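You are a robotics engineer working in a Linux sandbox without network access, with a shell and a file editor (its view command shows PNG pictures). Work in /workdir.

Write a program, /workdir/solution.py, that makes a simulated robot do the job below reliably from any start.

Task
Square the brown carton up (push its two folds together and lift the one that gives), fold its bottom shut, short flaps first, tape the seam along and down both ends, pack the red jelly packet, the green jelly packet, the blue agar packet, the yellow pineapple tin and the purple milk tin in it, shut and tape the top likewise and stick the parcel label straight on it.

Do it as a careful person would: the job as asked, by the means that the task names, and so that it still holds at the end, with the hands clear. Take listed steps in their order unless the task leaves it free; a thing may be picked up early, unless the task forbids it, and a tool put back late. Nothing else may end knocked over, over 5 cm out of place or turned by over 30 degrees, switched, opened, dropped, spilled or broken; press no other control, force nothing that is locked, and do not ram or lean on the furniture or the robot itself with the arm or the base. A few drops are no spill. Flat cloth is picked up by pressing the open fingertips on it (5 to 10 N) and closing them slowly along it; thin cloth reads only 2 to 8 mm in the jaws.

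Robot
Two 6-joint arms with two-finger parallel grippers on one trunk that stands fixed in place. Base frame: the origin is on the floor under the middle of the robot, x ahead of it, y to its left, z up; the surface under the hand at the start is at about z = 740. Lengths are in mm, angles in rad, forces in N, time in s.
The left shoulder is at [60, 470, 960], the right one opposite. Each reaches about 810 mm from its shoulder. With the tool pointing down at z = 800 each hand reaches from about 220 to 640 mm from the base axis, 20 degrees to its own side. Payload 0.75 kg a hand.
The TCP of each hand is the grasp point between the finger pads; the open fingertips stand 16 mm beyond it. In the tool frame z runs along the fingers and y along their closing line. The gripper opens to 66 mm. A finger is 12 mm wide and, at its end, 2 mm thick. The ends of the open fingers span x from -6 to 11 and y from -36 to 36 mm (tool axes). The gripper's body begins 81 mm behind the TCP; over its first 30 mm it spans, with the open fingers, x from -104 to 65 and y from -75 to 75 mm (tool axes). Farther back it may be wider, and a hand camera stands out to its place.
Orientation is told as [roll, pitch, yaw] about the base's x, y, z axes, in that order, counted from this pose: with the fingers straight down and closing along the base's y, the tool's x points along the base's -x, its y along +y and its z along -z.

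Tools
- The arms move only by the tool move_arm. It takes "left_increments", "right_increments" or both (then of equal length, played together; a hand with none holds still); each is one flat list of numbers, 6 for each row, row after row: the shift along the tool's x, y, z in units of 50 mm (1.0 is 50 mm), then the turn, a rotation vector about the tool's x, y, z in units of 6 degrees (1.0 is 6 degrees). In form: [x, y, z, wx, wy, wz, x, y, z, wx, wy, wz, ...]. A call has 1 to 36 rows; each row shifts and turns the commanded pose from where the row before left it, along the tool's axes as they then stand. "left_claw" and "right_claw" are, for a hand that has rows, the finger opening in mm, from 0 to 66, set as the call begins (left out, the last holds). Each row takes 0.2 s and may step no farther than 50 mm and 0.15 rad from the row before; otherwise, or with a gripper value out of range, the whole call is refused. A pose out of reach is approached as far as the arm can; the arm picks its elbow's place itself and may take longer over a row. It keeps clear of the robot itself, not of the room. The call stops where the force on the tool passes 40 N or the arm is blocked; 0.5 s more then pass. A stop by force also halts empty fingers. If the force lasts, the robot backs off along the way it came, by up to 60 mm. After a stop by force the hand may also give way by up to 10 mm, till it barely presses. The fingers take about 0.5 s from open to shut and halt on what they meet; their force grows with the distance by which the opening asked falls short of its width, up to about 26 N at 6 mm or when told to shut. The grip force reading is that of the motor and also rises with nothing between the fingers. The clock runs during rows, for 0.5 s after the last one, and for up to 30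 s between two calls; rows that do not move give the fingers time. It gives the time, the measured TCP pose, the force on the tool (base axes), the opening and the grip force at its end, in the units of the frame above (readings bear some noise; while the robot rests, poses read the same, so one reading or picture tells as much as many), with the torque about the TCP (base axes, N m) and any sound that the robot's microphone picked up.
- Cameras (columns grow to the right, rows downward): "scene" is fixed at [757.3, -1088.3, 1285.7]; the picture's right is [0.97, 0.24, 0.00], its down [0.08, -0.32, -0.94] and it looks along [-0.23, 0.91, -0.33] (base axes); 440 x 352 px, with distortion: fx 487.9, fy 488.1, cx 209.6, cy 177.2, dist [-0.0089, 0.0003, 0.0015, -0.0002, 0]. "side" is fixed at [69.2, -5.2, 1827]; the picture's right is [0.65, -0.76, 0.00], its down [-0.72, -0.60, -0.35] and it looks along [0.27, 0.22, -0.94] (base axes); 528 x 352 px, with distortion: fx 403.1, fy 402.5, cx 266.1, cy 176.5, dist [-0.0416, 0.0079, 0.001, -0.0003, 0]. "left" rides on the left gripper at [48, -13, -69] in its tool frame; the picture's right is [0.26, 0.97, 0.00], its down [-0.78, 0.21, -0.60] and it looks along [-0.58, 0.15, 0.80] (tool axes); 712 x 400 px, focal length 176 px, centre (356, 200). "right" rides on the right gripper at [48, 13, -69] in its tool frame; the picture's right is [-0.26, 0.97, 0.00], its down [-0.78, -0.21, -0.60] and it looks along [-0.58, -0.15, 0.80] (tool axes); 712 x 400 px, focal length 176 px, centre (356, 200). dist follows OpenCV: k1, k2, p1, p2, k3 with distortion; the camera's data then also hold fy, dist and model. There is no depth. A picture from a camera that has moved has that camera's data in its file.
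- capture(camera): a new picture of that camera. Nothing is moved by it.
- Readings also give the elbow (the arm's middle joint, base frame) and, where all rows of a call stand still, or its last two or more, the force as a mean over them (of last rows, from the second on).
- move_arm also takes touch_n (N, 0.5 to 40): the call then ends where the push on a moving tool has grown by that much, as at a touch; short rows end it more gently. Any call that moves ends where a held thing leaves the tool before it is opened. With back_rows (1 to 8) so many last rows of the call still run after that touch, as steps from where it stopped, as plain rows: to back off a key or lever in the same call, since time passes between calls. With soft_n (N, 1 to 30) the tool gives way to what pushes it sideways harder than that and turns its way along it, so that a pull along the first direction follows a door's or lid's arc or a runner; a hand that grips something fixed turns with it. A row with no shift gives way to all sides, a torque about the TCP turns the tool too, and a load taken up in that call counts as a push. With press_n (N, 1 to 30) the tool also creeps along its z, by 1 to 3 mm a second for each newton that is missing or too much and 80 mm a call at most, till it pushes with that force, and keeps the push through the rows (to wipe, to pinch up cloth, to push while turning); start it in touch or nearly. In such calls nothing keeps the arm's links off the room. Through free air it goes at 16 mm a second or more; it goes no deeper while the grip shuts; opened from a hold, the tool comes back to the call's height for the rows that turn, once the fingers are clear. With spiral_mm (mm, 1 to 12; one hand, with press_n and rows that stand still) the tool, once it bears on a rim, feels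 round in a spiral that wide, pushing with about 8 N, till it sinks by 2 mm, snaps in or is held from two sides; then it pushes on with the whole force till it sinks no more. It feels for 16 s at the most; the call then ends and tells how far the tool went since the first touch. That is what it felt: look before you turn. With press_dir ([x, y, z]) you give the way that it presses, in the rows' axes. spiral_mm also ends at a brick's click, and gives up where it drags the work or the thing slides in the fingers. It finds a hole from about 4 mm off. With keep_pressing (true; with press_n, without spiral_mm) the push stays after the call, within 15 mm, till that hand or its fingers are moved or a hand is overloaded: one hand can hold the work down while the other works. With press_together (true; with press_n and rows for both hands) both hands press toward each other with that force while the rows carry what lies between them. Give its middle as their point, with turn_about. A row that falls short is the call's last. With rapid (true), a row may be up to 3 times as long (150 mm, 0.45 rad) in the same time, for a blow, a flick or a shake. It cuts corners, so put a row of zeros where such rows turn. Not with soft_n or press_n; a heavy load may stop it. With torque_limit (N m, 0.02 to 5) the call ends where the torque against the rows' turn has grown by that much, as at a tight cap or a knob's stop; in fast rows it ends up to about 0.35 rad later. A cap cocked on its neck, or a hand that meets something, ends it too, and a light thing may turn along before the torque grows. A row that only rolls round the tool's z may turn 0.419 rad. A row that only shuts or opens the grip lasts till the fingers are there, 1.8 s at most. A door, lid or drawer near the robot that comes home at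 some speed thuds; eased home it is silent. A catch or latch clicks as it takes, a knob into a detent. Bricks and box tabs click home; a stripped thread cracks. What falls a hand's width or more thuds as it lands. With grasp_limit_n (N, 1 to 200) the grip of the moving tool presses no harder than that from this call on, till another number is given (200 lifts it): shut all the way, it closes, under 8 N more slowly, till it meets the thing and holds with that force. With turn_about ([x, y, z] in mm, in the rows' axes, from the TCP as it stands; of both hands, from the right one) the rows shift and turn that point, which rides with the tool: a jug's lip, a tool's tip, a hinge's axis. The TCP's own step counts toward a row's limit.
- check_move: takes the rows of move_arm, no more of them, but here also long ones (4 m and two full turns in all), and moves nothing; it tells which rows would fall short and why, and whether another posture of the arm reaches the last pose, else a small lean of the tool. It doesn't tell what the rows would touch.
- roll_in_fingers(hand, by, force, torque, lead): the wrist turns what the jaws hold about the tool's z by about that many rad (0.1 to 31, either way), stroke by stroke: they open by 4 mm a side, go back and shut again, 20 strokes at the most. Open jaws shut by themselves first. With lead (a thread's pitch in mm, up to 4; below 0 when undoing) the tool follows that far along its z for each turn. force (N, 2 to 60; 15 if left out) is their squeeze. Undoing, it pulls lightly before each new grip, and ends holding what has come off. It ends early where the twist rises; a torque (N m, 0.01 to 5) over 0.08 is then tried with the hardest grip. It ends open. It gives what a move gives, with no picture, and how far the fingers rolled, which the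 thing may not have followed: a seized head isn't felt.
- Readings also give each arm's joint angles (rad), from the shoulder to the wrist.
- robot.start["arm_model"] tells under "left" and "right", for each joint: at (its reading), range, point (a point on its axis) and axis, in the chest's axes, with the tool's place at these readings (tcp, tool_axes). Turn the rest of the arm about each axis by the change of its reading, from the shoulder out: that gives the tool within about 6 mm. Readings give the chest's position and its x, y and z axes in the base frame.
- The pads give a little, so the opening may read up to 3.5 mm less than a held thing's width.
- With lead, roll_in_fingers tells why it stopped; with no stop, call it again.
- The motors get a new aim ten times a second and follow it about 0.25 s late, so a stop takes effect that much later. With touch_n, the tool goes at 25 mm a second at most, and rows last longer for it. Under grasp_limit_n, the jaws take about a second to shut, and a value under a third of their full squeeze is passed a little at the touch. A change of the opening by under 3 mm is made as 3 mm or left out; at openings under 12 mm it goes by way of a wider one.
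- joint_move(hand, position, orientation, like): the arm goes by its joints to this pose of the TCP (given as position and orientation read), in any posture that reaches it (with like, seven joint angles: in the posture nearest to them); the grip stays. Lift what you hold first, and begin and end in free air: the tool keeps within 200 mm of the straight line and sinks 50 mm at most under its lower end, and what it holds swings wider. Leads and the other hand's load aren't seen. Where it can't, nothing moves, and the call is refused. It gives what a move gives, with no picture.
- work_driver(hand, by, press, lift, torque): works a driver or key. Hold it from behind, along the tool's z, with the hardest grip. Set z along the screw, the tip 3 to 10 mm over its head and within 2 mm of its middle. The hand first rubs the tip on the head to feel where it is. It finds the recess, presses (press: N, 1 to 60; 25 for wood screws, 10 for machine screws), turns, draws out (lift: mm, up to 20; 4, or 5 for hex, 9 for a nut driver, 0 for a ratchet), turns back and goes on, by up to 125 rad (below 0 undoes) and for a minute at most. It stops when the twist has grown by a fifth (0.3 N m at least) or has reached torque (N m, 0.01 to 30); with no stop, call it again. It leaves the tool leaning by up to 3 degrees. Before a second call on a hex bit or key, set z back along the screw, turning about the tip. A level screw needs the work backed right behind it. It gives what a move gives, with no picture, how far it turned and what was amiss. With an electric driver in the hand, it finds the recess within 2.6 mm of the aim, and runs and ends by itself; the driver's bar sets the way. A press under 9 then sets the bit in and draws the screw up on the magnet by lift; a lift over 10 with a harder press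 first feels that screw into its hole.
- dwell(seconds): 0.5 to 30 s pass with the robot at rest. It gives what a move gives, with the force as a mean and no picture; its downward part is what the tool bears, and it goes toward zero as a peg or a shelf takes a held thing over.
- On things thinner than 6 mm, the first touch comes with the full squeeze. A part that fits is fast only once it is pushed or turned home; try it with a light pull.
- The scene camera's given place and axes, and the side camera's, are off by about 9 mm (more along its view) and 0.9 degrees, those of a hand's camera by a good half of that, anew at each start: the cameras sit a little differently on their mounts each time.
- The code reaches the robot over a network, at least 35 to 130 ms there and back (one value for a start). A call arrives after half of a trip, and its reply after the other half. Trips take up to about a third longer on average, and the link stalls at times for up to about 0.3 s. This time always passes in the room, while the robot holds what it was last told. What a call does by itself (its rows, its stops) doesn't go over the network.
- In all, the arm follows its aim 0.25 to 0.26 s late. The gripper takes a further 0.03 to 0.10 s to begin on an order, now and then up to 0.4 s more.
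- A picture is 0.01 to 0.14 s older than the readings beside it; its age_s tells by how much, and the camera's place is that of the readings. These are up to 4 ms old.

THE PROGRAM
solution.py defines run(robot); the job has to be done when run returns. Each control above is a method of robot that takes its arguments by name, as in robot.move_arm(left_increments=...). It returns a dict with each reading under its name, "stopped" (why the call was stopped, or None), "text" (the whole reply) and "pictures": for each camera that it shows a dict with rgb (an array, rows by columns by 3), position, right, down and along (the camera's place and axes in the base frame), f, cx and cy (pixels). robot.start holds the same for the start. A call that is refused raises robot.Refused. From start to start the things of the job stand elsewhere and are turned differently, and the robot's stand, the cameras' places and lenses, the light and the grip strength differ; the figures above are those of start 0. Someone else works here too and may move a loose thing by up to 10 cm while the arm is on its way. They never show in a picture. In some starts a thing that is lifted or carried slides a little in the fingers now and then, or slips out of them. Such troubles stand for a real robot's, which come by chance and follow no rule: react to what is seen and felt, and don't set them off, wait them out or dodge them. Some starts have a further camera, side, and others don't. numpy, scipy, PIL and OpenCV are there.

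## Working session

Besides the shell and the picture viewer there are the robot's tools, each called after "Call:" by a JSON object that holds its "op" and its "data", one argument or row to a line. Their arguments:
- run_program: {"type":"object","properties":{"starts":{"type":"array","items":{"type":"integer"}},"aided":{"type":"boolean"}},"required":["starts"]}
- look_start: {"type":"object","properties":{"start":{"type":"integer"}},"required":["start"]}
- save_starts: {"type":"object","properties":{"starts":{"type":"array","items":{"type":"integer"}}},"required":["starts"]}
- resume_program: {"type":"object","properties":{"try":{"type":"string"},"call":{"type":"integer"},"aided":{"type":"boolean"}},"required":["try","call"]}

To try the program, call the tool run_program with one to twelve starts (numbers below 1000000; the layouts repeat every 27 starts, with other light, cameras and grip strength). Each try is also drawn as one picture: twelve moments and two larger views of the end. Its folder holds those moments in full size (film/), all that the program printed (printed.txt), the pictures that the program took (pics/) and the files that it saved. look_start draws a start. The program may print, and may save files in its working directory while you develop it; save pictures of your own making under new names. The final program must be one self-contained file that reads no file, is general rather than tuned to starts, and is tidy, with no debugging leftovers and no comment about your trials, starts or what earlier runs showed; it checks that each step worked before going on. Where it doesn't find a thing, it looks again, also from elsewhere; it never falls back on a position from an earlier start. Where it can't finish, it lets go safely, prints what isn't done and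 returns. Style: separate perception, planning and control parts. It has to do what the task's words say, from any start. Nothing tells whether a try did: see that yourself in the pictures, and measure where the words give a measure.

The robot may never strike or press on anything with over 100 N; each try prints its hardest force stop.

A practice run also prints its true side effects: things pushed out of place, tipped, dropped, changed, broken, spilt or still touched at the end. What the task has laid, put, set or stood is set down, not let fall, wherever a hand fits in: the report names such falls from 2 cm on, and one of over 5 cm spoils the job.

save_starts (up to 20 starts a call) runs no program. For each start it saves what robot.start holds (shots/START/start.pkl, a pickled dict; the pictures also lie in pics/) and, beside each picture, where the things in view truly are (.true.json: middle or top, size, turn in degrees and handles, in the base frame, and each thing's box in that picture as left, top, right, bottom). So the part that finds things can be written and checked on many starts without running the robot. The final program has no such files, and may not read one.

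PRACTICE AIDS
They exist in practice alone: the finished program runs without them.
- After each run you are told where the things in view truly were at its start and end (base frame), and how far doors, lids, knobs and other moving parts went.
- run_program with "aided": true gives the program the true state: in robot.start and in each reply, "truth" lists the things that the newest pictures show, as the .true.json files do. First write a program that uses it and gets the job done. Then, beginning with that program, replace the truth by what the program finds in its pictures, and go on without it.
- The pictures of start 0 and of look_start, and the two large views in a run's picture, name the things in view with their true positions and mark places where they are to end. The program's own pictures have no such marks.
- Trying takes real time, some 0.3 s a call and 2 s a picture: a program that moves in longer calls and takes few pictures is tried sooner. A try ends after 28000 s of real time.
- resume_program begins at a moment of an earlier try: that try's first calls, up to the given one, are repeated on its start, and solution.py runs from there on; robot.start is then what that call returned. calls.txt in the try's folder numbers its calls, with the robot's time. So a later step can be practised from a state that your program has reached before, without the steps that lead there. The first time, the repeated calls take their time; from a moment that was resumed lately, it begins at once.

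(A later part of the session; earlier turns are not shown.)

Call:
{"op": "run_program", "data": {
  "starts": [135,136,137,138,141,143,145,146,147,148,156,161],
  "aided": true
}}

```text
start 135: the program ran to its end; ended at 938 s after 389 calls; force stops 0; side effects: none; picture: runs/097_start135/film.png
truly, at the start (base frame, mm): brown carton middle [464.0, 188.0, 742.0], turned -98.0 degrees; red jelly packet middle [320.0, 434.0, 755.0], turned -92.0 degrees; brown carton inside top [425.0, 194.0, 818.0], turned -98.0 degrees; green jelly packet middle [415.0, 393.0, 755.0], turned -104.0 degrees; blue agar packet middle [441.0, 517.0, 752.0], turned -71.0 degrees; yellow pineapple tin middle [337.0, 554.0, 758.0], turned -89.0 degrees; purple milk tin middle [399.0, -296.0, 757.0], turned -102.0 degrees; parcel label middle [558.0, 443.0, 815.0], turned -109.0 degrees; brown carton back bottom flap middle [360.0, 51.0, 751.0], turned to 0.0 degrees (shut 90.0, open 0.0); brown carton right bottom flap middle [360.0, 21.0, 744.0], turned to -0.0 degrees (shut 90.0, open 0.0); brown carton back wall middle [443.0, 40.0, 751.0], turned to 178.0 degrees (shut 90.0, open 0.0); brown carton left bottom flap middle [389.0, 229.0, 748.0], turned to 0.0 degrees (shut 90.0, open 0.0); label feeder middle [583.0, 435.0, 777.0], turned -109.0 degrees; brown carton front bottom flap middle [381.0, 200.0, 742.0], turned to 0.0 degrees (shut 90.0, open 0.0); brown carton left wall middle [468.0, 218.0, 748.0], turned to 2.0 degrees (shut 90.0, open 0.0); red tape gun middle [460.0, -165.0, 769.0], turned 10.0 degrees
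truly, at the end (base frame, mm): brown carton middle [458.0, 72.0, 787.0], turned -50.0 degrees; red jelly packet middle [465.0, -7.0, 762.0], turned -50.0 degrees; brown carton inside top [400.0, 23.0, 748.0], turned -50.0 degrees; green jelly packet middle [414.0, -52.0, 762.0], turned -51.0 degrees; blue agar packet middle [341.0, 47.0, 759.0], turned -49.0 degrees; yellow pineapple tin middle [380.0, 89.0, 765.0], turned -60.0 degrees; purple milk tin middle [411.0, 37.0, 760.0], turned -90.0 degrees; parcel label middle [380.0, 2.0, 835.0], turned -140.0 degrees; label feeder middle [583.0, 435.0, 777.0], turned -109.0 degrees; red tape gun middle [449.0, -180.0, 769.0], turned 10.0 degrees; brown carton left top flap middle [359.0, 74.0, 829.0], turned to 90.0 degrees (shut 90.0, open 0.0); brown carton left wall middle [333.0, 102.0, 787.0], turned to 87.4 degrees (shut 90.0, open 0.0); brown carton front top flap middle [429.0, 48.0, 833.0], turned to 90.3 degrees (shut 90.0, open 0.0); brown carton right top flap middle [445.0, -33.0, 829.0], turned to 90.0 degrees (shut 90.0, open 0.0); brown carton right wall middle [471.0, -61.0, 787.0], turned to 87.4 degrees (shut 90.0, open 0.0); brown carton back top flap middle [375.0, -7.0, 833.0], turned to 90.3 degrees (shut 90.0, open 0.0)
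truly, parts that move: brown carton back bottom flap turns from 90 (shut) to 0 (open) degrees: 0 at the start, -1.1 to 90.5 on the way, 90 at the end; brown carton right bottom flap turns from 90 (shut) to 0 (open) degrees: -0 at the start, -0.8 to 172 on the way, 89.7 at the end; brown carton back wall turns from 90 (shut) to 0 (open) degrees: 178 at the start, 45 to 178 on the way, 92.6 at the end; brown carton left bottom flap turns from 90 (shut) to 0 (open) degrees: 0 at the start, -0.1 to 172 on the way, 89.7 at the end; brown carton front bottom flap turns from 90 (shut) to 0 (open) degrees: 0 at the start, -1.4 to 90.5 on the way, 90.1 at the end; brown carton left wall turns from 90 (shut) to 0 (open) degrees: 2 at the start, 2 to 135 on the way, 87.4 at the end; brown carton left top flap turns from 90 (shut) to 0 (open) degrees: 0 at the start, -73 to 116.2 on the way, 90 at the end; brown carton front top flap turns from 90 (shut) to 0 (open) degrees: 0 at the start, -73.8 to 90.5 on the way, 90.3 at the end
survey 36; park_gun 51; square 78; stand_up 94; fold_bottom 110; tape1 150; turn_box 172; fill 263; fold_top 282; tape2 322; return_gun 342; stick_label 389;

start 136: the program ran to its end; ended at 901 s after 382 calls; force stops 0; side effects: none; picture: runs/097_start136/film.png
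truly, at the start (base frame, mm): brown carton middle [428.0, 71.0, 742.0], turned -84.0 degrees; red jelly packet middle [325.0, 339.0, 755.0], turned -96.0 degrees; brown carton inside top [388.0, 67.0, 818.0], turned -84.0 degrees; green jelly packet middle [415.0, 306.0, 755.0], turned -100.0 degrees; blue agar packet middle [400.0, 415.0, 752.0], turned -94.0 degrees; yellow pineapple tin middle [330.0, 453.0, 758.0], turned -93.0 degrees; purple milk tin middle [372.0, -392.0, 757.0], turned -99.0 degrees; parcel label middle [529.0, 342.0, 815.0], turned -97.0 degrees; brown carton front bottom flap middle [344.0, 63.0, 742.0], turned to 0.0 degrees (shut 90.0, open 0.0); brown carton left bottom flap middle [345.0, 93.0, 748.0], turned to 0.0 degrees (shut 90.0, open 0.0); brown carton back bottom flap middle [359.0, -87.0, 751.0], turned to 0.0 degrees (shut 90.0, open 0.0); brown carton right bottom flap middle [366.0, -116.0, 744.0], turned to -0.0 degrees (shut 90.0, open 0.0); brown carton left wall middle [425.0, 101.0, 748.0], turned to 2.0 degrees (shut 90.0, open 0.0); brown carton back wall middle [442.0, -78.0, 751.0], turned to 178.0 degrees (shut 90.0, open 0.0); label feeder middle [555.0, 339.0, 777.0], turned -97.0 degrees; brown carton left top flap middle [504.0, 109.0, 748.0], turned to 0.0 degrees (shut 90.0, open 0.0)
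truly, at the end (base frame, mm): brown carton middle [451.0, 77.0, 787.0], turned -49.0 degrees; red jelly packet middle [457.0, 0.0, 762.0], turned -49.0 degrees; green jelly packet middle [406.0, -45.0, 762.0], turned 130.0 degrees; blue agar packet middle [335.0, 52.0, 759.0], turned -47.0 degrees; yellow pineapple tin middle [374.0, 96.0, 765.0], turned -63.0 degrees; purple milk tin middle [409.0, 43.0, 761.0], turned -61.0 degrees; parcel label middle [529.0, 342.0, 815.0], turned -97.0 degrees; label feeder middle [555.0, 339.0, 777.0], turned -97.0 degrees; brown carton back top flap middle [368.0, -4.0, 833.0], turned to 90.3 degrees (shut 90.0, open 0.0); brown carton right top flap middle [440.0, -29.0, 829.0], turned to 90.0 degrees (shut 90.0, open 0.0); brown carton left wall middle [325.0, 104.0, 787.0], turned to 87.5 degrees (shut 90.0, open 0.0); brown carton left top flap middle [351.0, 76.0, 829.0], turned to 90.0 degrees (shut 90.0, open 0.0); brown carton front top flap middle [422.0, 51.0, 833.0], turned to 90.3 degrees (shut 90.0, open 0.0); brown carton back wall middle [340.0, -29.0, 787.0], turned to 92.5 degrees (shut 90.0, open 0.0); brown carton left bottom flap middle [351.0, 76.0, 745.0], turned to 89.8 degrees (shut 90.0, open 0.0); brown carton front bottom flap middle [422.0, 51.0, 742.0], turned to 90.1 degrees (shut 90.0, open 0.0)
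truly, parts that move: brown carton front bottom flap turns from 90 (shut) to 0 (open) degrees: 0 at the start, -1.4 to 90.6 on the way, 90.1 at the end; brown carton left bottom flap turns from 90 (shut) to 0 (open) degrees: 0 at the start, -0.7 to 172 on the way, 89.8 at the end; brown carton back bottom flap turns from 90 (shut) to 0 (open) degrees: 0 at the start, -1.1 to 90.5 on the way, 90.1 at the end; brown carton right bottom flap turns from 90 (shut) to 0 (open) degrees: -0 at the start, -1 to 172 on the way, 89.7 at the end; brown carton left wall turns from 90 (shut) to 0 (open) degrees: 2 at the start, 2 to 135 on the way, 87.5 at the end; brown carton back wall turns from 90 (shut) to 0 (open) degrees: 178 at the start, 45 to 178 on the way, 92.5 at the end; brown carton left top flap turns from 90 (shut) to 0 (open) degrees: 0 at the start, -74.3 to 114.9 on the way, 90 at the end; brown carton right wall turns from 90 (shut) to 0 (open) degrees: 2 at the start, 2 to 90.3 on the way, 87.5 at the end
survey 36; park_gun 51; square 77; stand_up 93; fold_bottom 109; tape1 149; turn_box 171; fill 245; fold_top 264; tape2 304; return_gun 320; TROUBLE stick_label Trouble('the label is not on the box')

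start 137: the program ran to its end; ended at 881 s after 341 calls; force stops 0; side effects: none; picture: runs/097_start137/film.png
truly, at the start (base frame, mm): red jelly packet middle [325.0, 335.0, 755.0], turned -70.0 degrees; brown carton inside top [427.0, 105.0, 818.0], turned -72.0 degrees; green jelly packet middle [404.0, 353.0, 755.0], turned -93.0 degrees; blue agar packet middle [434.0, 491.0, 752.0], turned -98.0 degrees; yellow pineapple tin middle [319.0, 475.0, 758.0], turned -102.0 degrees; purple milk tin middle [363.0, -342.0, 757.0], turned -66.0 degrees; parcel label middle [514.0, 409.0, 815.0], turned -91.0 degrees; brown carton front bottom flap middle [385.0, 91.0, 742.0], turned to 0.0 degrees (shut 90.0, open 0.0); brown carton left bottom flap middle [380.0, 121.0, 748.0], turned to 0.0 degrees (shut 90.0, open 0.0); brown carton back bottom flap middle [431.0, -52.0, 751.0], turned to 0.0 degrees (shut 90.0, open 0.0); brown carton right bottom flap middle [443.0, -79.0, 744.0], turned to -0.0 degrees (shut 90.0, open 0.0); brown carton left wall middle [456.0, 145.0, 748.0], turned to 2.0 degrees (shut 90.0, open 0.0); label feeder middle [540.0, 409.0, 777.0], turned -91.0 degrees; brown carton back wall middle [510.0, -26.0, 751.0], turned to 178.0 degrees (shut 90.0, open 0.0); brown carton left top flap middle [532.0, 169.0, 748.0], turned to 0.0 degrees (shut 90.0, open 0.0); red tape gun middle [460.0, -215.0, 769.0], turned 10.0 degrees
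truly, at the end (base frame, mm): brown carton middle [458.0, 60.0, 787.0], turned -49.0 degrees; red jelly packet middle [460.0, -17.0, 762.0], turned -51.0 degrees; brown carton inside top [400.0, 9.0, 748.0], turned -49.0 degrees; green jelly packet middle [419.0, -67.0, 762.0], turned 134.0 degrees; blue agar packet middle [339.0, 31.0, 759.0], turned -49.0 degrees; yellow pineapple tin middle [379.0, 77.0, 765.0], turned -72.0 degrees; purple milk tin middle [413.0, 24.0, 760.0], turned -56.0 degrees; parcel label middle [381.0, -9.0, 835.0], turned -139.0 degrees; label feeder middle [540.0, 409.0, 777.0], turned -91.0 degrees; red tape gun middle [452.0, -216.0, 769.0], turned 10.0 degrees; brown carton left top flap middle [359.0, 60.0, 829.0], turned to 90.0 degrees (shut 90.0, open 0.0); brown carton left wall middle [332.0, 87.0, 787.0], turned to 87.4 degrees (shut 90.0, open 0.0); brown carton right top flap middle [446.0, -46.0, 829.0], turned to 90.0 degrees (shut 90.0, open 0.0); brown carton front top flap middle [430.0, 35.0, 833.0], turned to 90.3 degrees (shut 90.0, open 0.0); brown carton right wall middle [473.0, -74.0, 787.0], turned to 87.4 degrees (shut 90.0, open 0.0); brown carton back top flap middle [376.0, -21.0, 833.0], turned to 90.3 degrees (shut 90.0, open 0.0)
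truly, parts that move: brown carton front bottom flap turns from 90 (shut) to 0 (open) degrees: 0 at the start, -1.4 to 90.5 on the way, 90 at the end; brown carton left bottom flap turns from 90 (shut) to 0 (open) degrees: 0 at the start, -1.6 to 172 on the way, 89.7 at the end; brown carton back bottom flap turns from 90 (shut) to 0 (open) degrees: 0 at the start, -1.5 to 90.5 on the way, 90 at the end; brown carton right bottom flap turns from 90 (shut) to 0 (open) degrees: -0 at the start, -1.1 to 172 on the way, 89.7 at the end; brown carton left wall turns from 90 (shut) to 0 (open) degrees: 2 at the start, 2 to 135 on the way, 87.4 at the end; brown carton back wall turns from 90 (shut) to 0 (open) degrees: 178 at the start, 45 to 178 on the way, 92.6 at the end; brown carton left top flap turns from 90 (shut) to 0 (open) degrees: 0 at the start, -74.3 to 111.8 on the way, 90 at the end; brown carton front top flap turns from 90 (shut) to 0 (open) degrees: 0 at the start, -70.9 to 90.4 on the way, 90.3 at the end
survey 36; park_gun 51; square 77; stand_up 93; fold_bottom 109; tape1 149; turn_box 171; fill 245; fold_top 264; tape2 304; return_gun 320; stick_label 341;

start 138: the program ran to its end; ended at 847 s after 347 calls; force stops 0; side effects: none; picture: runs/097_start138/film.png
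truly, at the start (base frame, mm): brown carton middle [478.0, 160.0, 742.0], turned -92.0 degrees; red jelly packet middle [360.0, 412.0, 755.0], turned -109.0 degrees; brown carton inside top [438.0, 161.0, 818.0], turned -92.0 degrees; green jelly packet middle [450.0, 412.0, 755.0], turned -94.0 degrees; blue agar packet middle [479.0, 533.0, 752.0], turned -90.0 degrees; yellow pineapple tin middle [376.0, 522.0, 758.0], turned -59.0 degrees; purple milk tin middle [443.0, -298.0, 757.0], turned -117.0 degrees; parcel label middle [641.0, 482.0, 815.0], turned -107.0 degrees; brown carton left bottom flap middle [399.0, 193.0, 748.0], turned to 0.0 degrees (shut 90.0, open 0.0); label feeder middle [666.0, 474.0, 777.0], turned -107.0 degrees; brown carton left wall middle [479.0, 190.0, 748.0], turned to 2.0 degrees (shut 90.0, open 0.0); brown carton front bottom flap middle [394.0, 163.0, 742.0], turned to 0.0 degrees (shut 90.0, open 0.0); brown carton left top flap middle [559.0, 186.0, 748.0], turned to 0.0 degrees (shut 90.0, open 0.0)
truly, at the end (base frame, mm): brown carton middle [450.0, 72.0, 787.0], turned -50.0 degrees; red jelly packet middle [456.0, -5.0, 762.0], turned -52.0 degrees; brown carton inside top [391.0, 23.0, 748.0], turned -50.0 degrees; green jelly packet middle [406.0, -48.0, 762.0], turned -51.0 degrees; blue agar packet middle [334.0, 49.0, 759.0], turned -51.0 degrees; yellow pineapple tin middle [375.0, 91.0, 765.0], turned -31.0 degrees; purple milk tin middle [403.0, 38.0, 760.0], turned -126.0 degrees; parcel label middle [368.0, 0.0, 835.0], turned -140.0 degrees; red tape gun middle [499.0, -182.0, 769.0], turned 10.0 degrees; brown carton left top flap middle [351.0, 74.0, 829.0], turned to 90.0 degrees (shut 90.0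, open 0.0); label feeder middle [666.0, 474.0, 777.0], turned -107.0 degrees; brown carton left wall middle [325.0, 103.0, 787.0], turned to 87.5 degrees (shut 90.0, open 0.0); brown carton front top flap middle [421.0, 48.0, 833.0], turned to 90.3 degrees (shut 90.0, open 0.0); brown carton right top flap middle [436.0, -33.0, 829.0], turned to 90.0 degrees (shut 90.0, open 0.0); brown carton right wall middle [461.0, -62.0, 787.0], turned to 87.5 degrees (shut 90.0, open 0.0); brown carton back top flap middle [366.0, -7.0, 833.0], turned to 90.3 degrees (shut 90.0, open 0.0)
truly, parts that move: brown carton left bottom flap turns from 90 (shut) to 0 (open) degrees: 0 at the start, -0.3 to 172 on the way, 89.7 at the end; brown carton left wall turns from 90 (shut) to 0 (open) degrees: 2 at the start, 2 to 135 on the way, 87.5 at the end; brown carton front bottom flap turns from 90 (shut) to 0 (open) degrees: 0 at the start, -1.3 to 90.4 on the way, 90.1 at the end; brown carton left top flap turns from 90 (shut) to 0 (open) degrees: 0 at the start, -72.2 to 114.6 on the way, 90 at the end; brown carton front top flap turns from 90 (shut) to 0 (open) degrees: 0 at the start, -72.1 to 90.5 on the way, 90.3 at the end; brown carton back wall turns from 90 (shut) to 0 (open) degrees: 178 at the start, 45 to 178 on the way, 92.5 at the end; brown carton back bottom flap turns from 90 (shut) to 0 (open) degrees: 0 at the start, -1.3 to 90.5 on the way, 90 at the end; brown carton right bottom flap turns from 90 (shut) to 0 (open) degrees: -0 at the start, -0.4 to 172 on the way, 89.7 at the end
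survey 36; park_gun 51; square 77; stand_up 93; fold_bottom 109; tape1 149; turn_box 171; fill 251; fold_top 270; tape2 310; return_gun 326; stick_label 347;

start 141: the program ran to its end; ended at 1002 s after 417 calls; force stops 1, the hardest at 40 N; side effects: pc green was dropped, not set down; picture: runs/097_start141/film.png
truly, at the start (base frame, mm): brown carton middle [436.0, 23.0, 742.0], turned -77.0 degrees; red jelly packet middle [348.0, 277.0, 755.0], turned -92.0 degrees; brown carton inside top [397.0, 14.0, 818.0], turned -77.0 degrees; green jelly packet middle [415.0, 260.0, 755.0], turned -90.0 degrees; blue agar packet middle [434.0, 402.0, 752.0], turned -75.0 degrees; yellow pineapple tin middle [314.0, 392.0, 758.0], turned -85.0 degrees; purple milk tin middle [379.0, -428.0, 757.0], turned -95.0 degrees; parcel label middle [555.0, 304.0, 815.0], turned -66.0 degrees; brown carton left bottom flap middle [351.0, 34.0, 748.0], turned to 0.0 degrees (shut 90.0, open 0.0); brown carton front bottom flap middle [354.0, 4.0, 742.0], turned to 0.0 degrees (shut 90.0, open 0.0); label feeder middle [579.0, 314.0, 777.0], turned -66.0 degrees; brown carton back bottom flap middle [387.0, -142.0, 751.0], turned to 0.0 degrees (shut 90.0, open 0.0); brown carton left wall middle [429.0, 52.0, 748.0], turned to 2.0 degrees (shut 90.0, open 0.0); brown carton right bottom flap middle [398.0, -171.0, 744.0], turned to -0.0 degrees (shut 90.0, open 0.0); brown carton back wall middle [469.0, -124.0, 751.0], turned to 178.0 degrees (shut 90.0, open 0.0); brown carton left top flap middle [507.0, 70.0, 748.0], turned to 0.0 degrees (shut 90.0, open 0.0)
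truly, at the end (base frame, mm): brown carton middle [532.0, -104.0, 787.0], turned -29.0 degrees; red jelly packet middle [553.0, -163.0, 762.0], turned 157.0 degrees; green jelly packet middle [544.0, -223.0, 772.0], turned 156.0 degrees; blue agar packet middle [429.0, -169.0, 759.0], turned -32.0 degrees; yellow pineapple tin middle [455.0, -108.0, 765.0], turned -38.0 degrees; purple milk tin middle [483.0, -150.0, 770.0], turned -123.0 degrees; parcel label middle [555.0, 304.0, 815.0], turned -66.0 degrees; brown carton back top flap middle [477.0, -214.0, 856.0], turned to 52.8 degrees (shut 90.0, open 0.0); brown carton left top flap middle [438.0, -137.0, 830.0], turned to 88.8 degrees (shut 90.0, open 0.0); brown carton front top flap middle [517.0, -130.0, 856.0], turned to 52.9 degrees (shut 90.0, open 0.0); brown carton left wall middle [404.0, -120.0, 787.0], turned to 87.4 degrees (shut 90.0, open 0.0); brown carton back wall middle [462.0, -241.0, 787.0], turned to 92.6 degrees (shut 90.0, open 0.0); brown carton right top flap middle [556.0, -207.0, 830.0], turned to 88.8 degrees (shut 90.0, open 0.0); brown carton left bottom flap middle [438.0, -137.0, 745.0], turned to 89.7 degrees (shut 90.0, open 0.0); brown carton back bottom flap middle [481.0, -207.0, 742.0], turned to 90.0 degrees (shut 90.0, open 0.0); brown carton front bottom flap middle [513.0, -137.0, 742.0], turned to 90.0 degrees (shut 90.0, open 0.0)
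truly, parts that move: brown carton left bottom flap turns from 90 (shut) to 0 (open) degrees: 0 at the start, -1.2 to 172 on the way, 89.7 at the end; brown carton front bottom flap turns from 90 (shut) to 0 (open) degrees: 0 at the start, -1.4 to 90.6 on the way, 90 at the end; brown carton back bottom flap turns from 90 (shut) to 0 (open) degrees: 0 at the start, -1 to 90.8 on the way, 90 at the end; brown carton left wall turns from 90 (shut) to 0 (open) degrees: 2 at the start, 2 to 135 on the way, 87.4 at the end; brown carton right bottom flap turns from 90 (shut) to 0 (open) degrees: -0 at the start, -2 to 172 on the way, 89.7 at the end; brown carton back wall turns from 90 (shut) to 0 (open) degrees: 178 at the start, 45 to 178 on the way, 92.6 at the end; brown carton left top flap turns from 90 (shut) to 0 (open) degrees: 0 at the start, -82 to 117.2 on the way, 88.8 at the end; brown carton right top flap turns from 90 (shut) to 0 (open) degrees: -0 at the start, -76.9 to 113.5 on the way, 88.8 at the end
survey 36; park_gun 51; square 77; stand_up 93; fold_bottom 109; tape1 235; turn_box 257; fill 350; fold_top 369; TROUBLE tape2 Trouble('the box is not to be found')

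start 143: the program ran to its end; ended at 628 s after 272 calls; force stops 0; side effects: none; picture: runs/097_start143/film.png
truly, at the start (base frame, mm): brown carton middle [447.0, 39.0, 742.0], turned -85.0 degrees; red jelly packet middle [329.0, 239.0, 755.0], turned -96.0 degrees; brown carton inside top [408.0, 35.0, 818.0], turned -85.0 degrees; green jelly packet middle [412.0, 267.0, 755.0], turned -89.0 degrees; blue agar packet middle [386.0, 404.0, 752.0], turned -104.0 degrees; yellow pineapple tin middle [304.0, 352.0, 758.0], turned -98.0 degrees; purple milk tin middle [383.0, -430.0, 757.0], turned -99.0 degrees; parcel label middle [529.0, 260.0, 815.0], turned -71.0 degrees; brown carton left bottom flap middle [365.0, 62.0, 748.0], turned to 0.0 degrees (shut 90.0, open 0.0); brown carton front bottom flap middle [364.0, 31.0, 742.0], turned to 0.0 degrees (shut 90.0, open 0.0); label feeder middle [553.0, 269.0, 777.0], turned -71.0 degrees; brown carton back bottom flap middle [377.0, -118.0, 751.0], turned to 0.0 degrees (shut 90.0, open 0.0); brown carton left wall middle [444.0, 69.0, 748.0], turned to 2.0 degrees (shut 90.0, open 0.0); brown carton back wall middle [460.0, -111.0, 751.0], turned to 178.0 degrees (shut 90.0, open 0.0); brown carton left top flap middle [524.0, 76.0, 748.0], turned to 0.0 degrees (shut 90.0, open 0.0); brown carton front top flap middle [531.0, 46.0, 742.0], turned to 0.0 degrees (shut 90.0, open 0.0)
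truly, at the end (base frame, mm): brown carton middle [498.0, 9.0, 787.0], turned -65.0 degrees; red jelly packet middle [483.0, -68.0, 765.0], turned -66.0 degrees; brown carton inside top [428.0, -23.0, 748.0], turned -65.0 degrees; green jelly packet middle [435.0, 269.0, 755.0], turned -90.0 degrees; blue agar packet middle [386.0, 404.0, 752.0], turned -104.0 degrees; yellow pineapple tin middle [304.0, 352.0, 758.0], turned -98.0 degrees; purple milk tin middle [383.0, -430.0, 757.0], turned -99.0 degrees; parcel label middle [529.0, 260.0, 815.0], turned -71.0 degrees; brown carton left top flap middle [372.0, 95.0, 856.0], turned to -46.0 degrees (shut 90.0, open 0.0); brown carton front top flap middle [519.0, 19.0, 863.0], turned to -37.5 degrees (shut 90.0, open 0.0); brown carton left wall middle [384.0, 70.0, 787.0], turned to 87.4 degrees (shut 90.0, open 0.0); brown carton back top flap middle [339.0, -72.0, 862.0], turned to -40.8 degrees (shut 90.0, open 0.0); brown carton left bottom flap middle [402.0, 37.0, 750.0], turned to 96.0 degrees (shut 90.0, open 0.0); brown carton back wall middle [361.0, -62.0, 787.0], turned to 92.6 degrees (shut 90.0, open 0.0); brown carton front bottom flap middle [463.0, -7.0, 742.0], turned to 90.4 degrees (shut 90.0, open 0.0); brown carton right top flap middle [486.0, -145.0, 859.0], turned to -39.5 degrees (shut 90.0, open 0.0)
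truly, parts that move: brown carton left bottom flap turns from 90 (shut) to 0 (open) degrees: 0 at the start, -0.8 to 172 on the way, 96 at the end; brown carton front bottom flap turns from 90 (shut) to 0 (open) degrees: 0 at the start, -0.7 to 90.6 on the way, 90.4 at the end; brown carton back bottom flap turns from 90 (shut) to 0 (open) degrees: 0 at the start, -0.4 to 90.6 on the way, 90.2 at the end; brown carton left wall turns from 90 (shut) to 0 (open) degrees: 2 at the start, 2 to 135 on the way, 87.4 at the end; brown carton back wall turns from 90 (shut) to 0 (open) degrees: 178 at the start, 45 to 178 on the way, 92.6 at the end; brown carton left top flap turns from 90 (shut) to 0 (open) degrees: 0 at the start, -75.1 to 0.4 on the way, -46 at the end; brown carton front top flap turns from 90 (shut) to 0 (open) degrees: 0 at the start, -73.9 to 1.5 on the way, -37.5 at the end; brown carton back top flap turns from 90 (shut) to 0 (open) degrees: 0 at the start, -79.9 to 1.8 on the way, -40.8 at the end
survey 36; park_gun 51; square 77; stand_up 93; fold_bottom 109; tape1 149; turn_box 171; TROUBLE fill Trouble('the green jelly packet cannot be packed')

start 145: the program ran to its end; ended at 837 s after 343 calls; force stops 0; side effects: none; picture: runs/097_start145/film.png
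truly, at the start (base frame, mm): brown carton middle [519.0, -29.0, 742.0], turned -87.0 degrees; red jelly packet middle [349.0, 211.0, 755.0], turned -87.0 degrees; brown carton inside top [479.0, -31.0, 818.0], turned -87.0 degrees; green jelly packet middle [462.0, 190.0, 755.0], turned -93.0 degrees; blue agar packet middle [470.0, 316.0, 752.0], turned -99.0 degrees; yellow pineapple tin middle [366.0, 337.0, 758.0], turned -106.0 degrees; purple milk tin middle [429.0, -482.0, 757.0], turned -90.0 degrees; parcel label middle [574.0, 285.0, 815.0], turned -112.0 degrees; brown carton back bottom flap middle [442.0, -183.0, 751.0], turned to 0.0 degrees (shut 90.0, open 0.0); brown carton front bottom flap middle [435.0, -33.0, 742.0], turned to 0.0 degrees (shut 90.0, open 0.0); brown carton left bottom flap middle [437.0, -3.0, 748.0], turned to 0.0 degrees (shut 90.0, open 0.0); brown carton back wall middle [526.0, -179.0, 751.0], turned to 178.0 degrees (shut 90.0, open 0.0); brown carton left wall middle [517.0, 1.0, 748.0], turned to 2.0 degrees (shut 90.0, open 0.0); brown carton back top flap middle [610.0, -175.0, 751.0], turned to 0.0 degrees (shut 90.0, open 0.0); label feeder middle [598.0, 275.0, 777.0], turned -112.0 degrees; brown carton left top flap middle [597.0, 5.0, 748.0], turned to 0.0 degrees (shut 90.0, open 0.0)
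truly, at the end (base frame, mm): brown carton middle [459.0, 60.0, 787.0], turned -52.0 degrees; red jelly packet middle [465.0, -17.0, 762.0], turned -53.0 degrees; brown carton inside top [399.0, 13.0, 748.0], turned -52.0 degrees; green jelly packet middle [408.0, -61.0, 762.0], turned -55.0 degrees; blue agar packet middle [337.0, 40.0, 759.0], turned -53.0 degrees; yellow pineapple tin middle [384.0, 83.0, 765.0], turned -77.0 degrees; purple milk tin middle [414.0, 27.0, 760.0], turned -78.0 degrees; parcel label middle [378.0, -9.0, 835.0], turned -142.0 degrees; red tape gun middle [499.0, -368.0, 769.0], turned 10.0 degrees; label feeder middle [598.0, 275.0, 777.0], turned -112.0 degrees; brown carton left top flap middle [360.0, 66.0, 829.0], turned to 90.0 degrees (shut 90.0, open 0.0); brown carton left wall middle [335.0, 95.0, 787.0], turned to 87.4 degrees (shut 90.0, open 0.0); brown carton front top flap middle [429.0, 37.0, 833.0], turned to 90.3 degrees (shut 90.0, open 0.0); brown carton right top flap middle [441.0, -45.0, 829.0], turned to 90.0 degrees (shut 90.0, open 0.0); brown carton right wall middle [466.0, -74.0, 787.0], turned to 87.4 degrees (shut 90.0, open 0.0); brown carton back top flap middle [372.0, -16.0, 833.0], turned to 90.3 degrees (shut 90.0, open 0.0)
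truly, parts that move: brown carton back bottom flap turns from 90 (shut) to 0 (open) degrees: 0 at the start, -1.4 to 90.6 on the way, 90 at the end; brown carton front bottom flap turns from 90 (shut) to 0 (open) degrees: 0 at the start, -1.4 to 90.6 on the way, 90.1 at the end; brown carton left bottom flap turns from 90 (shut) to 0 (open) degrees: 0 at the start, -2.3 to 172 on the way, 89.7 at the end; brown carton back wall turns from 90 (shut) to 0 (open) degrees: 178 at the start, 45 to 178 on the way, 92.6 at the end; brown carton left wall turns from 90 (shut) to 0 (open) degrees: 2 at the start, 2 to 135 on the way, 87.4 at the end; brown carton back top flap turns from 90 (shut) to 0 (open) degrees: 0 at the start, -78.8 to 90.3 on the way, 90.3 at the end; brown carton left top flap turns from 90 (shut) to 0 (open) degrees: 0 at the start, -75.3 to 116.7 on the way, 90 at the end; brown carton right bottom flap turns from 90 (shut) to 0 (open) degrees: -0 at the start, -0.7 to 172 on the way, 89.9 at the end
survey 36; park_gun 51; square 77; stand_up 93; fold_bottom 109; tape1 149; turn_box 171; fill 247; fold_top 266; tape2 306; return_gun 322; stick_label 343;

start 146: the program ran to its end; ended at 843 s after 342 calls; force stops 0; side effects: none; picture: runs/097_start146/film.png
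truly, at the start (base frame, mm): brown carton middle [468.0, 183.0, 742.0], turned -89.0 degrees; red jelly packet middle [332.0, 435.0, 755.0], turned -93.0 degrees; brown carton inside top [428.0, 182.0, 818.0], turned -89.0 degrees; green jelly packet middle [410.0, 397.0, 755.0], turned -83.0 degrees; blue agar packet middle [423.0, 553.0, 752.0], turned -107.0 degrees; yellow pineapple tin middle [318.0, 554.0, 758.0], turned -92.0 degrees; purple milk tin middle [383.0, -297.0, 757.0], turned -110.0 degrees; parcel label middle [529.0, 473.0, 815.0], turned -103.0 degrees; brown carton back bottom flap middle [386.0, 32.0, 751.0], turned to 0.0 degrees (shut 90.0, open 0.0); brown carton back wall middle [470.0, 33.0, 751.0], turned to 178.0 degrees (shut 90.0, open 0.0); red tape gun middle [460.0, -165.0, 769.0], turned 10.0 degrees; brown carton front bottom flap middle [384.0, 181.0, 742.0], turned to 0.0 degrees (shut 90.0, open 0.0); brown carton back top flap middle [554.0, 34.0, 751.0], turned to 0.0 degrees (shut 90.0, open 0.0); brown carton left bottom flap middle [387.0, 212.0, 748.0], turned to 0.0 degrees (shut 90.0, open 0.0); brown carton left wall middle [467.0, 213.0, 748.0], turned to 2.0 degrees (shut 90.0, open 0.0); label feeder middle [554.0, 467.0, 777.0], turned -103.0 degrees
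truly, at the end (base frame, mm): brown carton middle [458.0, 69.0, 787.0], turned -50.0 degrees; red jelly packet middle [461.0, -5.0, 762.0], turned -51.0 degrees; brown carton inside top [399.0, 20.0, 748.0], turned -50.0 degrees; green jelly packet middle [412.0, -55.0, 762.0], turned 130.0 degrees; blue agar packet middle [337.0, 46.0, 759.0], turned -50.0 degrees; yellow pineapple tin middle [378.0, 86.0, 765.0], turned -63.0 degrees; purple milk tin middle [410.0, 35.0, 762.0], turned -100.0 degrees; parcel label middle [379.0, -4.0, 835.0], turned -139.0 degrees; label feeder middle [554.0, 467.0, 777.0], turned -103.0 degrees; red tape gun middle [445.0, -185.0, 769.0], turned 9.0 degrees; brown carton left top flap middle [358.0, 70.0, 829.0], turned to 90.0 degrees (shut 90.0, open 0.0); brown carton left wall middle [332.0, 98.0, 787.0], turned to 87.4 degrees (shut 90.0, open 0.0); brown carton front top flap middle [429.0, 45.0, 833.0], turned to 90.3 degrees (shut 90.0, open 0.0); brown carton right top flap middle [445.0, -36.0, 829.0], turned to 90.0 degrees (shut 90.0, open 0.0); brown carton right wall middle [471.0, -64.0, 787.0], turned to 87.4 degrees (shut 90.0, open 0.0); brown carton back top flap middle [374.0, -10.0, 833.0], turned to 90.3 degrees (shut 90.0, open 0.0)
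truly, parts that move: brown carton back bottom flap turns from 90 (shut) to 0 (open) degrees: 0 at the start, -1.1 to 90.7 on the way, 90 at the end; brown carton back wall turns from 90 (shut) to 0 (open) degrees: 178 at the start, 45 to 178 on the way, 92.6 at the end; brown carton front bottom flap turns from 90 (shut) to 0 (open) degrees: 0 at the start, -1.4 to 90.6 on the way, 90.1 at the end; brown carton back top flap turns from 90 (shut) to 0 (open) degrees: 0 at the start, -81.6 to 90.3 on the way, 90.3 at the end; brown carton left bottom flap turns from 90 (shut) to 0 (open) degrees: 0 at the start, -1.1 to 172 on the way, 89.7 at the end; brown carton left wall turns from 90 (shut) to 0 (open) degrees: 2 at the start, 2 to 135 on the way, 87.4 at the end; brown carton left top flap turns from 90 (shut) to 0 (open) degrees: 0 at the start, -74 to 117.7 on the way, 90 at the end; brown carton front top flap turns from 90 (shut) to 0 (open) degrees: 0 at the start, -71.4 to 90.5 on the way, 90.3 at the end
survey 36; park_gun 51; square 78; stand_up 94; fold_bottom 110; tape1 150; turn_box 172; fill 246; fold_top 265; tape2 305; return_gun 321; stick_label 342;

start 147: the program ran to its end; ended at 1035 s after 435 calls; force stops 1, the hardest at 42 N; side effects: none; picture: runs/097_start147/film.png
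truly, at the start (base frame, mm): red jelly packet middle [393.0, 280.0, 755.0], turned -98.0 degrees; brown carton inside top [443.0, 34.0, 818.0], turned -91.0 degrees; green jelly packet middle [465.0, 260.0, 755.0], turned -90.0 degrees; blue agar packet middle [460.0, 370.0, 752.0], turned -89.0 degrees; yellow pineapple tin middle [370.0, 399.0, 758.0], turned -107.0 degrees; purple milk tin middle [435.0, -427.0, 757.0], turned -86.0 degrees; parcel label middle [596.0, 315.0, 815.0], turned -115.0 degrees; brown carton back bottom flap middle [397.0, -116.0, 751.0], turned to 0.0 degrees (shut 90.0, open 0.0); brown carton right bottom flap middle [401.0, -146.0, 744.0], turned to -0.0 degrees (shut 90.0, open 0.0); brown carton front bottom flap middle [399.0, 34.0, 742.0], turned to 0.0 degrees (shut 90.0, open 0.0); brown carton left bottom flap middle [403.0, 64.0, 748.0], turned to 0.0 degrees (shut 90.0, open 0.0); brown carton back wall middle [481.0, -117.0, 751.0], turned to 178.0 degrees (shut 90.0, open 0.0); brown carton right wall middle [481.0, -147.0, 744.0], turned to 2.0 degrees (shut 90.0, open 0.0); brown carton left wall middle [483.0, 63.0, 748.0], turned to 2.0 degrees (shut 90.0, open 0.0); brown carton back top flap middle [565.0, -118.0, 751.0], turned to 0.0 degrees (shut 90.0, open 0.0); brown carton front top flap middle [566.0, 32.0, 742.0], turned to 0.0 degrees (shut 90.0, open 0.0)
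truly, at the end (base frame, mm): brown carton middle [675.0, -78.0, 787.0], turned -19.0 degrees; red jelly packet middle [729.0, -126.0, 762.0], turned -19.0 degrees; brown carton inside top [650.0, -151.0, 748.0], turned -19.0 degrees; green jelly packet middle [682.0, -173.0, 762.0], turned 128.0 degrees; blue agar packet middle [579.0, -165.0, 759.0], turned -17.0 degrees; yellow pineapple tin middle [588.0, -98.0, 765.0], turned -44.0 degrees; purple milk tin middle [656.0, -104.0, 768.0], turned 51.0 degrees; parcel label middle [596.0, 315.0, 815.0], turned -115.0 degrees; brown carton left top flap middle [589.0, -128.0, 829.0], turned to 89.9 degrees (shut 90.0, open 0.0); brown carton left wall middle [552.0, -117.0, 787.0], turned to 87.4 degrees (shut 90.0, open 0.0); brown carton back top flap middle [644.0, -189.0, 833.0], turned to 90.1 degrees (shut 90.0, open 0.0); brown carton front top flap middle [663.0, -114.0, 833.0], turned to 90.2 degrees (shut 90.0, open 0.0); brown carton back wall middle [631.0, -225.0, 787.0], turned to 92.6 degrees (shut 90.0, open 0.0); brown carton left bottom flap middle [589.0, -128.0, 745.0], turned to 89.7 degrees (shut 90.0, open 0.0); label feeder middle [620.0, 304.0, 777.0], turned -115.0 degrees; brown carton back bottom flap middle [644.0, -189.0, 742.0], turned to 90.0 degrees (shut 90.0, open 0.0)
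truly, parts that move: brown carton back bottom flap turns from 90 (shut) to 0 (open) degrees: 0 at the start, -0.1 to 90.6 on the way, 90 at the end; brown carton right bottom flap turns from 90 (shut) to 0 (open) degrees: -0 at the start, -0.8 to 172 on the way, 89.7 at the end; brown carton front bottom flap turns from 90 (shut) to 0 (open) degrees: 0 at the start, -1.1 to 90.6 on the way, 90 at the end; brown carton left bottom flap turns from 90 (shut) to 0 (open) degrees: 0 at the start, -1 to 172 on the way, 89.7 at the end; brown carton back wall turns from 90 (shut) to 0 (open) degrees: 178 at the start, 45 to 178 on the way, 92.6 at the end; brown carton right wall turns from 90 (shut) to 0 (open) degrees: 2 at the start, 2 to 135 on the way, 87.4 at the end; brown carton left wall turns from 90 (shut) to 0 (open) degrees: 2 at the start, 2 to 135 on the way, 87.4 at the end; brown carton back top flap turns from 90 (shut) to 0 (open) degrees: 0 at the start, -81 to 90.3 on the way, 90.1 at the end
survey 36; park_gun 65; square 91; stand_up 107; fold_bottom 123; tape1 163; turn_box 185; fill 273; fold_top 292; TROUBLE tape2 Trouble('the box is not to be found')

start 148: the program ran to its end; ended at 829 s after 342 calls; force stops 0; side effects: none; picture: runs/097_start148/film.png
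truly, at the start (base frame, mm): red jelly packet middle [330.0, 400.0, 755.0], turned -103.0 degrees; brown carton inside top [401.0, 155.0, 818.0], turned -117.0 degrees; green jelly packet middle [414.0, 395.0, 755.0], turned -94.0 degrees; blue agar packet middle [437.0, 513.0, 752.0], turned -77.0 degrees; yellow pineapple tin middle [344.0, 551.0, 758.0], turned -109.0 degrees; purple milk tin middle [359.0, -288.0, 757.0], turned -69.0 degrees; parcel label middle [538.0, 421.0, 815.0], turned -88.0 degrees; brown carton back bottom flap middle [294.0, 41.0, 751.0], turned to 0.0 degrees (shut 90.0, open 0.0); brown carton right bottom flap middle [284.0, 12.0, 744.0], turned to -0.0 degrees (shut 90.0, open 0.0); brown carton back wall middle [369.0, 3.0, 751.0], turned to 178.0 degrees (shut 90.0, open 0.0); brown carton right wall middle [355.0, -24.0, 744.0], turned to 2.0 degrees (shut 90.0, open 0.0); brown carton front bottom flap middle [361.0, 174.0, 742.0], turned to 0.0 degrees (shut 90.0, open 0.0); brown carton back top flap middle [444.0, -35.0, 751.0], turned to 0.0 degrees (shut 90.0, open 0.0); brown carton right top flap middle [427.0, -60.0, 744.0], turned to -0.0 degrees (shut 90.0, open 0.0); brown carton left bottom flap middle [378.0, 200.0, 748.0], turned to 0.0 degrees (shut 90.0, open 0.0); brown carton left wall middle [450.0, 164.0, 748.0], turned to 2.0 degrees (shut 90.0, open 0.0)
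truly, at the end (base frame, mm): red jelly packet middle [466.0, -4.0, 762.0], turned -50.0 degrees; brown carton inside top [399.0, 19.0, 748.0], turned -49.0 degrees; green jelly packet middle [414.0, -51.0, 762.0], turned 131.0 degrees; blue agar packet middle [335.0, 45.0, 759.0], turned -49.0 degrees; yellow pineapple tin middle [378.0, 89.0, 765.0], turned -79.0 degrees; purple milk tin middle [408.0, 32.0, 760.0], turned -98.0 degrees; parcel label middle [377.0, -3.0, 835.0], turned -138.0 degrees; label feeder middle [564.0, 421.0, 777.0], turned -88.0 degrees; red tape gun middle [445.0, -184.0, 769.0], turned 7.0 degrees; brown carton left top flap middle [357.0, 69.0, 829.0], turned to 90.0 degrees (shut 90.0, open 0.0); brown carton left wall middle [331.0, 97.0, 787.0], turned to 87.4 degrees (shut 90.0, open 0.0); brown carton front top flap middle [428.0, 44.0, 833.0], turned to 90.3 degrees (shut 90.0, open 0.0); brown carton right top flap middle [444.0, -37.0, 829.0], turned to 90.0 degrees (shut 90.0, open 0.0); brown carton right wall middle [470.0, -65.0, 787.0], turned to 87.4 degrees (shut 90.0, open 0.0); brown carton back top flap middle [374.0, -11.0, 833.0], turned to 90.3 degrees (shut 90.0, open 0.0)
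truly, parts that move: brown carton back bottom flap turns from 90 (shut) to 0 (open) degrees: 0 at the start, 0 to 90.5 on the way, 90 at the end; brown carton right bottom flap turns from 90 (shut) to 0 (open) degrees: -0 at the start, -2.2 to 172 on the way, 89.7 at the end; brown carton back wall turns from 90 (shut) to 0 (open) degrees: 178 at the start, 45 to 178 on the way, 92.6 at the end; brown carton right wall turns from 90 (shut) to 0 (open) degrees: 2 at the start, 2 to 135 on the way, 87.4 at the end; brown carton front bottom flap turns from 90 (shut) to 0 (open) degrees: 0 at the start, -0.1 to 90.5 on the way, 90 at the end; brown carton back top flap turns from 90 (shut) to 0 (open) degrees: 0 at the start, -79.8 to 90.3 on the way, 90.3 at the end; brown carton right top flap turns from 90 (shut) to 0 (open) degrees: -0 at the start, -77.5 to 113.8 on the way, 90 at the end; brown carton left bottom flap turns from 90 (shut) to 0 (open) degrees: 0 at the start, -3.3 to 172 on the way, 89.7 at the end
survey 36; park_gun 51; square 78; stand_up 94; fold_bottom 110; tape1 150; turn_box 172; fill 246; fold_top 265; tape2 305; return_gun 321; stick_label 342;

start 156: the program ran to its end; ended at 882 s after 353 calls; force stops 1, the hardest at 46 N; side effects: none; picture: runs/097_start156/film.png
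truly, at the start (base frame, mm): brown carton middle [444.0, 28.0, 742.0], turned -118.0 degrees; red jelly packet middle [339.0, 282.0, 755.0], turned -77.0 degrees; brown carton inside top [409.0, 47.0, 818.0], turned -118.0 degrees; green jelly packet middle [414.0, 329.0, 755.0], turned -87.0 degrees; blue agar packet middle [436.0, 435.0, 752.0], turned -93.0 degrees; yellow pineapple tin middle [335.0, 406.0, 758.0], turned -94.0 degrees; purple milk tin middle [362.0, -395.0, 757.0], turned -99.0 degrees; parcel label middle [536.0, 391.0, 815.0], turned -107.0 degrees; brown carton back bottom flap middle [299.0, -64.0, 751.0], turned to 0.0 degrees (shut 90.0, open 0.0); brown carton right bottom flap middle [289.0, -92.0, 744.0], turned to -0.0 degrees (shut 90.0, open 0.0); brown carton front bottom flap middle [370.0, 68.0, 742.0], turned to 0.0 degrees (shut 90.0, open 0.0); brown carton back wall middle [373.0, -104.0, 751.0], turned to 178.0 degrees (shut 90.0, open 0.0); brown carton left bottom flap middle [388.0, 93.0, 748.0], turned to 0.0 degrees (shut 90.0, open 0.0); brown carton left wall middle [459.0, 55.0, 748.0], turned to 2.0 degrees (shut 90.0, open 0.0); label feeder middle [561.0, 383.0, 777.0], turned -107.0 degrees; brown carton back top flap middle [447.0, -143.0, 751.0], turned to 0.0 degrees (shut 90.0, open 0.0)
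truly, at the end (base frame, mm): brown carton middle [464.0, 67.0, 787.0], turned -51.0 degrees; red jelly packet middle [466.0, -10.0, 762.0], turned -52.0 degrees; brown carton inside top [404.0, 19.0, 748.0], turned -51.0 degrees; green jelly packet middle [414.0, -51.0, 762.0], turned 129.0 degrees; blue agar packet middle [343.0, 44.0, 759.0], turned -51.0 degrees; yellow pineapple tin middle [388.0, 86.0, 765.0], turned -67.0 degrees; purple milk tin middle [415.0, 33.0, 760.0], turned -107.0 degrees; parcel label middle [382.0, -1.0, 835.0], turned -142.0 degrees; label feeder middle [561.0, 383.0, 777.0], turned -107.0 degrees; red tape gun middle [449.0, -266.0, 769.0], turned 10.0 degrees; brown carton left top flap middle [364.0, 71.0, 829.0], turned to 90.0 degrees (shut 90.0, open 0.0); brown carton left wall middle [339.0, 99.0, 787.0], turned to 87.4 degrees (shut 90.0, open 0.0); brown carton front top flap middle [434.0, 43.0, 833.0], turned to 90.3 degrees (shut 90.0, open 0.0); brown carton right top flap middle [448.0, -38.0, 829.0], turned to 90.0 degrees (shut 90.0, open 0.0); brown carton right wall middle [473.0, -67.0, 787.0], turned to 87.4 degrees (shut 90.0, open 0.0); brown carton back top flap middle [378.0, -11.0, 833.0], turned to 90.3 degrees (shut 90.0, open 0.0)
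truly, parts that move: brown carton back bottom flap turns from 90 (shut) to 0 (open) degrees: 0 at the start, 0 to 90.5 on the way, 90 at the end; brown carton right bottom flap turns from 90 (shut) to 0 (open) degrees: -0 at the start, -0.9 to 172 on the way, 89.7 at the end; brown carton front bottom flap turns from 90 (shut) to 0 (open) degrees: 0 at the start, 0 to 90.5 on the way, 90.1 at the end; brown carton back wall turns from 90 (shut) to 0 (open) degrees: 178 at the start, 45 to 178 on the way, 92.6 at the end; brown carton left bottom flap turns from 90 (shut) to 0 (open) degrees: 0 at the start, -0.8 to 172 on the way, 89.7 at the end; brown carton left wall turns from 90 (shut) to 0 (open) degrees: 2 at the start, 2 to 135 on the way, 87.4 at the end; brown carton back top flap turns from 90 (shut) to 0 (open) degrees: 0 at the start, -81.2 to 90.3 on the way, 90.3 at the end; brown carton right top flap turns from 90 (shut) to 0 (open) degrees: -0 at the start, -77.3 to 115.3 on the way, 90 at the end
survey 36; park_gun 51; square 77; stand_up 93; fold_bottom 109; tape1 149; turn_box 171; fill 257; fold_top 276; tape2 316; return_gun 332; stick_label 353;

start 161: the program ran to its end; ended at 845 s after 353 calls; force stops 0; side effects: none; picture: runs/097_start161/film.png
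truly, at the start (base frame, mm): brown carton middle [476.0, 39.0, 742.0], turned -102.0 degrees; red jelly packet middle [330.0, 269.0, 755.0], turned -101.0 degrees; brown carton inside top [437.0, 47.0, 818.0], turned -102.0 degrees; green jelly packet middle [411.0, 234.0, 755.0], turned -80.0 degrees; blue agar packet middle [408.0, 384.0, 752.0], turned -123.0 degrees; yellow pineapple tin middle [322.0, 401.0, 758.0], turned -90.0 degrees; purple milk tin middle [372.0, -446.0, 757.0], turned -90.0 degrees; parcel label middle [550.0, 277.0, 815.0], turned -119.0 degrees; brown carton back bottom flap middle [362.0, -90.0, 751.0], turned to 0.0 degrees (shut 90.0, open 0.0); brown carton right bottom flap middle [360.0, -120.0, 744.0], turned to -0.0 degrees (shut 90.0, open 0.0); brown carton back wall middle [444.0, -108.0, 751.0], turned to 178.0 degrees (shut 90.0, open 0.0); brown carton right wall middle [438.0, -137.0, 744.0], turned to 2.0 degrees (shut 90.0, open 0.0); brown carton front bottom flap middle [394.0, 57.0, 742.0], turned to 0.0 degrees (shut 90.0, open 0.0); brown carton left bottom flap middle [404.0, 85.0, 748.0], turned to 0.0 degrees (shut 90.0, open 0.0); brown carton back top flap middle [526.0, -126.0, 751.0], turned to 0.0 degrees (shut 90.0, open 0.0); brown carton left wall middle [483.0, 68.0, 748.0], turned to 2.0 degrees (shut 90.0, open 0.0)
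truly, at the end (base frame, mm): brown carton middle [449.0, 66.0, 787.0], turned -50.0 degrees; red jelly packet middle [456.0, -12.0, 762.0], turned -51.0 degrees; brown carton inside top [390.0, 16.0, 748.0], turned -50.0 degrees; green jelly packet middle [401.0, -59.0, 762.0], turned -54.0 degrees; blue agar packet middle [328.0, 43.0, 759.0], turned -49.0 degrees; yellow pineapple tin middle [307.0, 452.0, 758.0], turned -90.0 degrees; purple milk tin middle [401.0, 29.0, 760.0], turned -80.0 degrees; parcel label middle [368.0, -6.0, 835.0], turned -140.0 degrees; red tape gun middle [449.0, -317.0, 769.0], turned 10.0 degrees; label feeder middle [572.0, 265.0, 777.0], turned -119.0 degrees; brown carton left top flap middle [349.0, 67.0, 829.0], turned to 90.0 degrees (shut 90.0, open 0.0); brown carton left wall middle [323.0, 95.0, 787.0], turned to 87.4 degrees (shut 90.0, open 0.0); brown carton front top flap middle [420.0, 41.0, 833.0], turned to 90.3 degrees (shut 90.0, open 0.0); brown carton right top flap middle [436.0, -40.0, 829.0], turned to 90.0 degrees (shut 90.0, open 0.0); brown carton right wall middle [461.0, -68.0, 787.0], turned to 87.4 degrees (shut 90.0, open 0.0); brown carton back top flap middle [365.0, -14.0, 833.0], turned to 90.3 degrees (shut 90.0, open 0.0)
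truly, parts that move: brown carton back bottom flap turns from 90 (shut) to 0 (open) degrees: 0 at the start, -1.3 to 90.5 on the way, 90 at the end; brown carton right bottom flap turns from 90 (shut) to 0 (open) degrees: -0 at the start, -0.4 to 172 on the way, 89.7 at the end; brown carton back wall turns from 90 (shut) to 0 (open) degrees: 178 at the start, 45 to 178 on the way, 92.6 at the end; brown carton right wall turns from 90 (shut) to 0 (open) degrees: 2 at the start, 2 to 135 on the way, 87.4 at the end; brown carton front bottom flap turns from 90 (shut) to 0 (open) degrees: 0 at the start, -1.3 to 90.5 on the way, 90 at the end; brown carton left bottom flap turns from 90 (shut) to 0 (open) degrees: 0 at the start, -2.2 to 172 on the way, 89.7 at the end; brown carton back top flap turns from 90 (shut) to 0 (open) degrees: 0 at the start, -80.8 to 90.3 on the way, 90.3 at the end; brown carton left wall turns from 90 (shut) to 0 (open) degrees: 2 at the start, 2 to 135 on the way, 87.4 at the end
survey 36; park_gun 64; square 89; stand_up 105; fold_bottom 121; tape1 161; turn_box 183; fill 257; fold_top 276; tape2 316; return_gun 332; stick_label 353;
```

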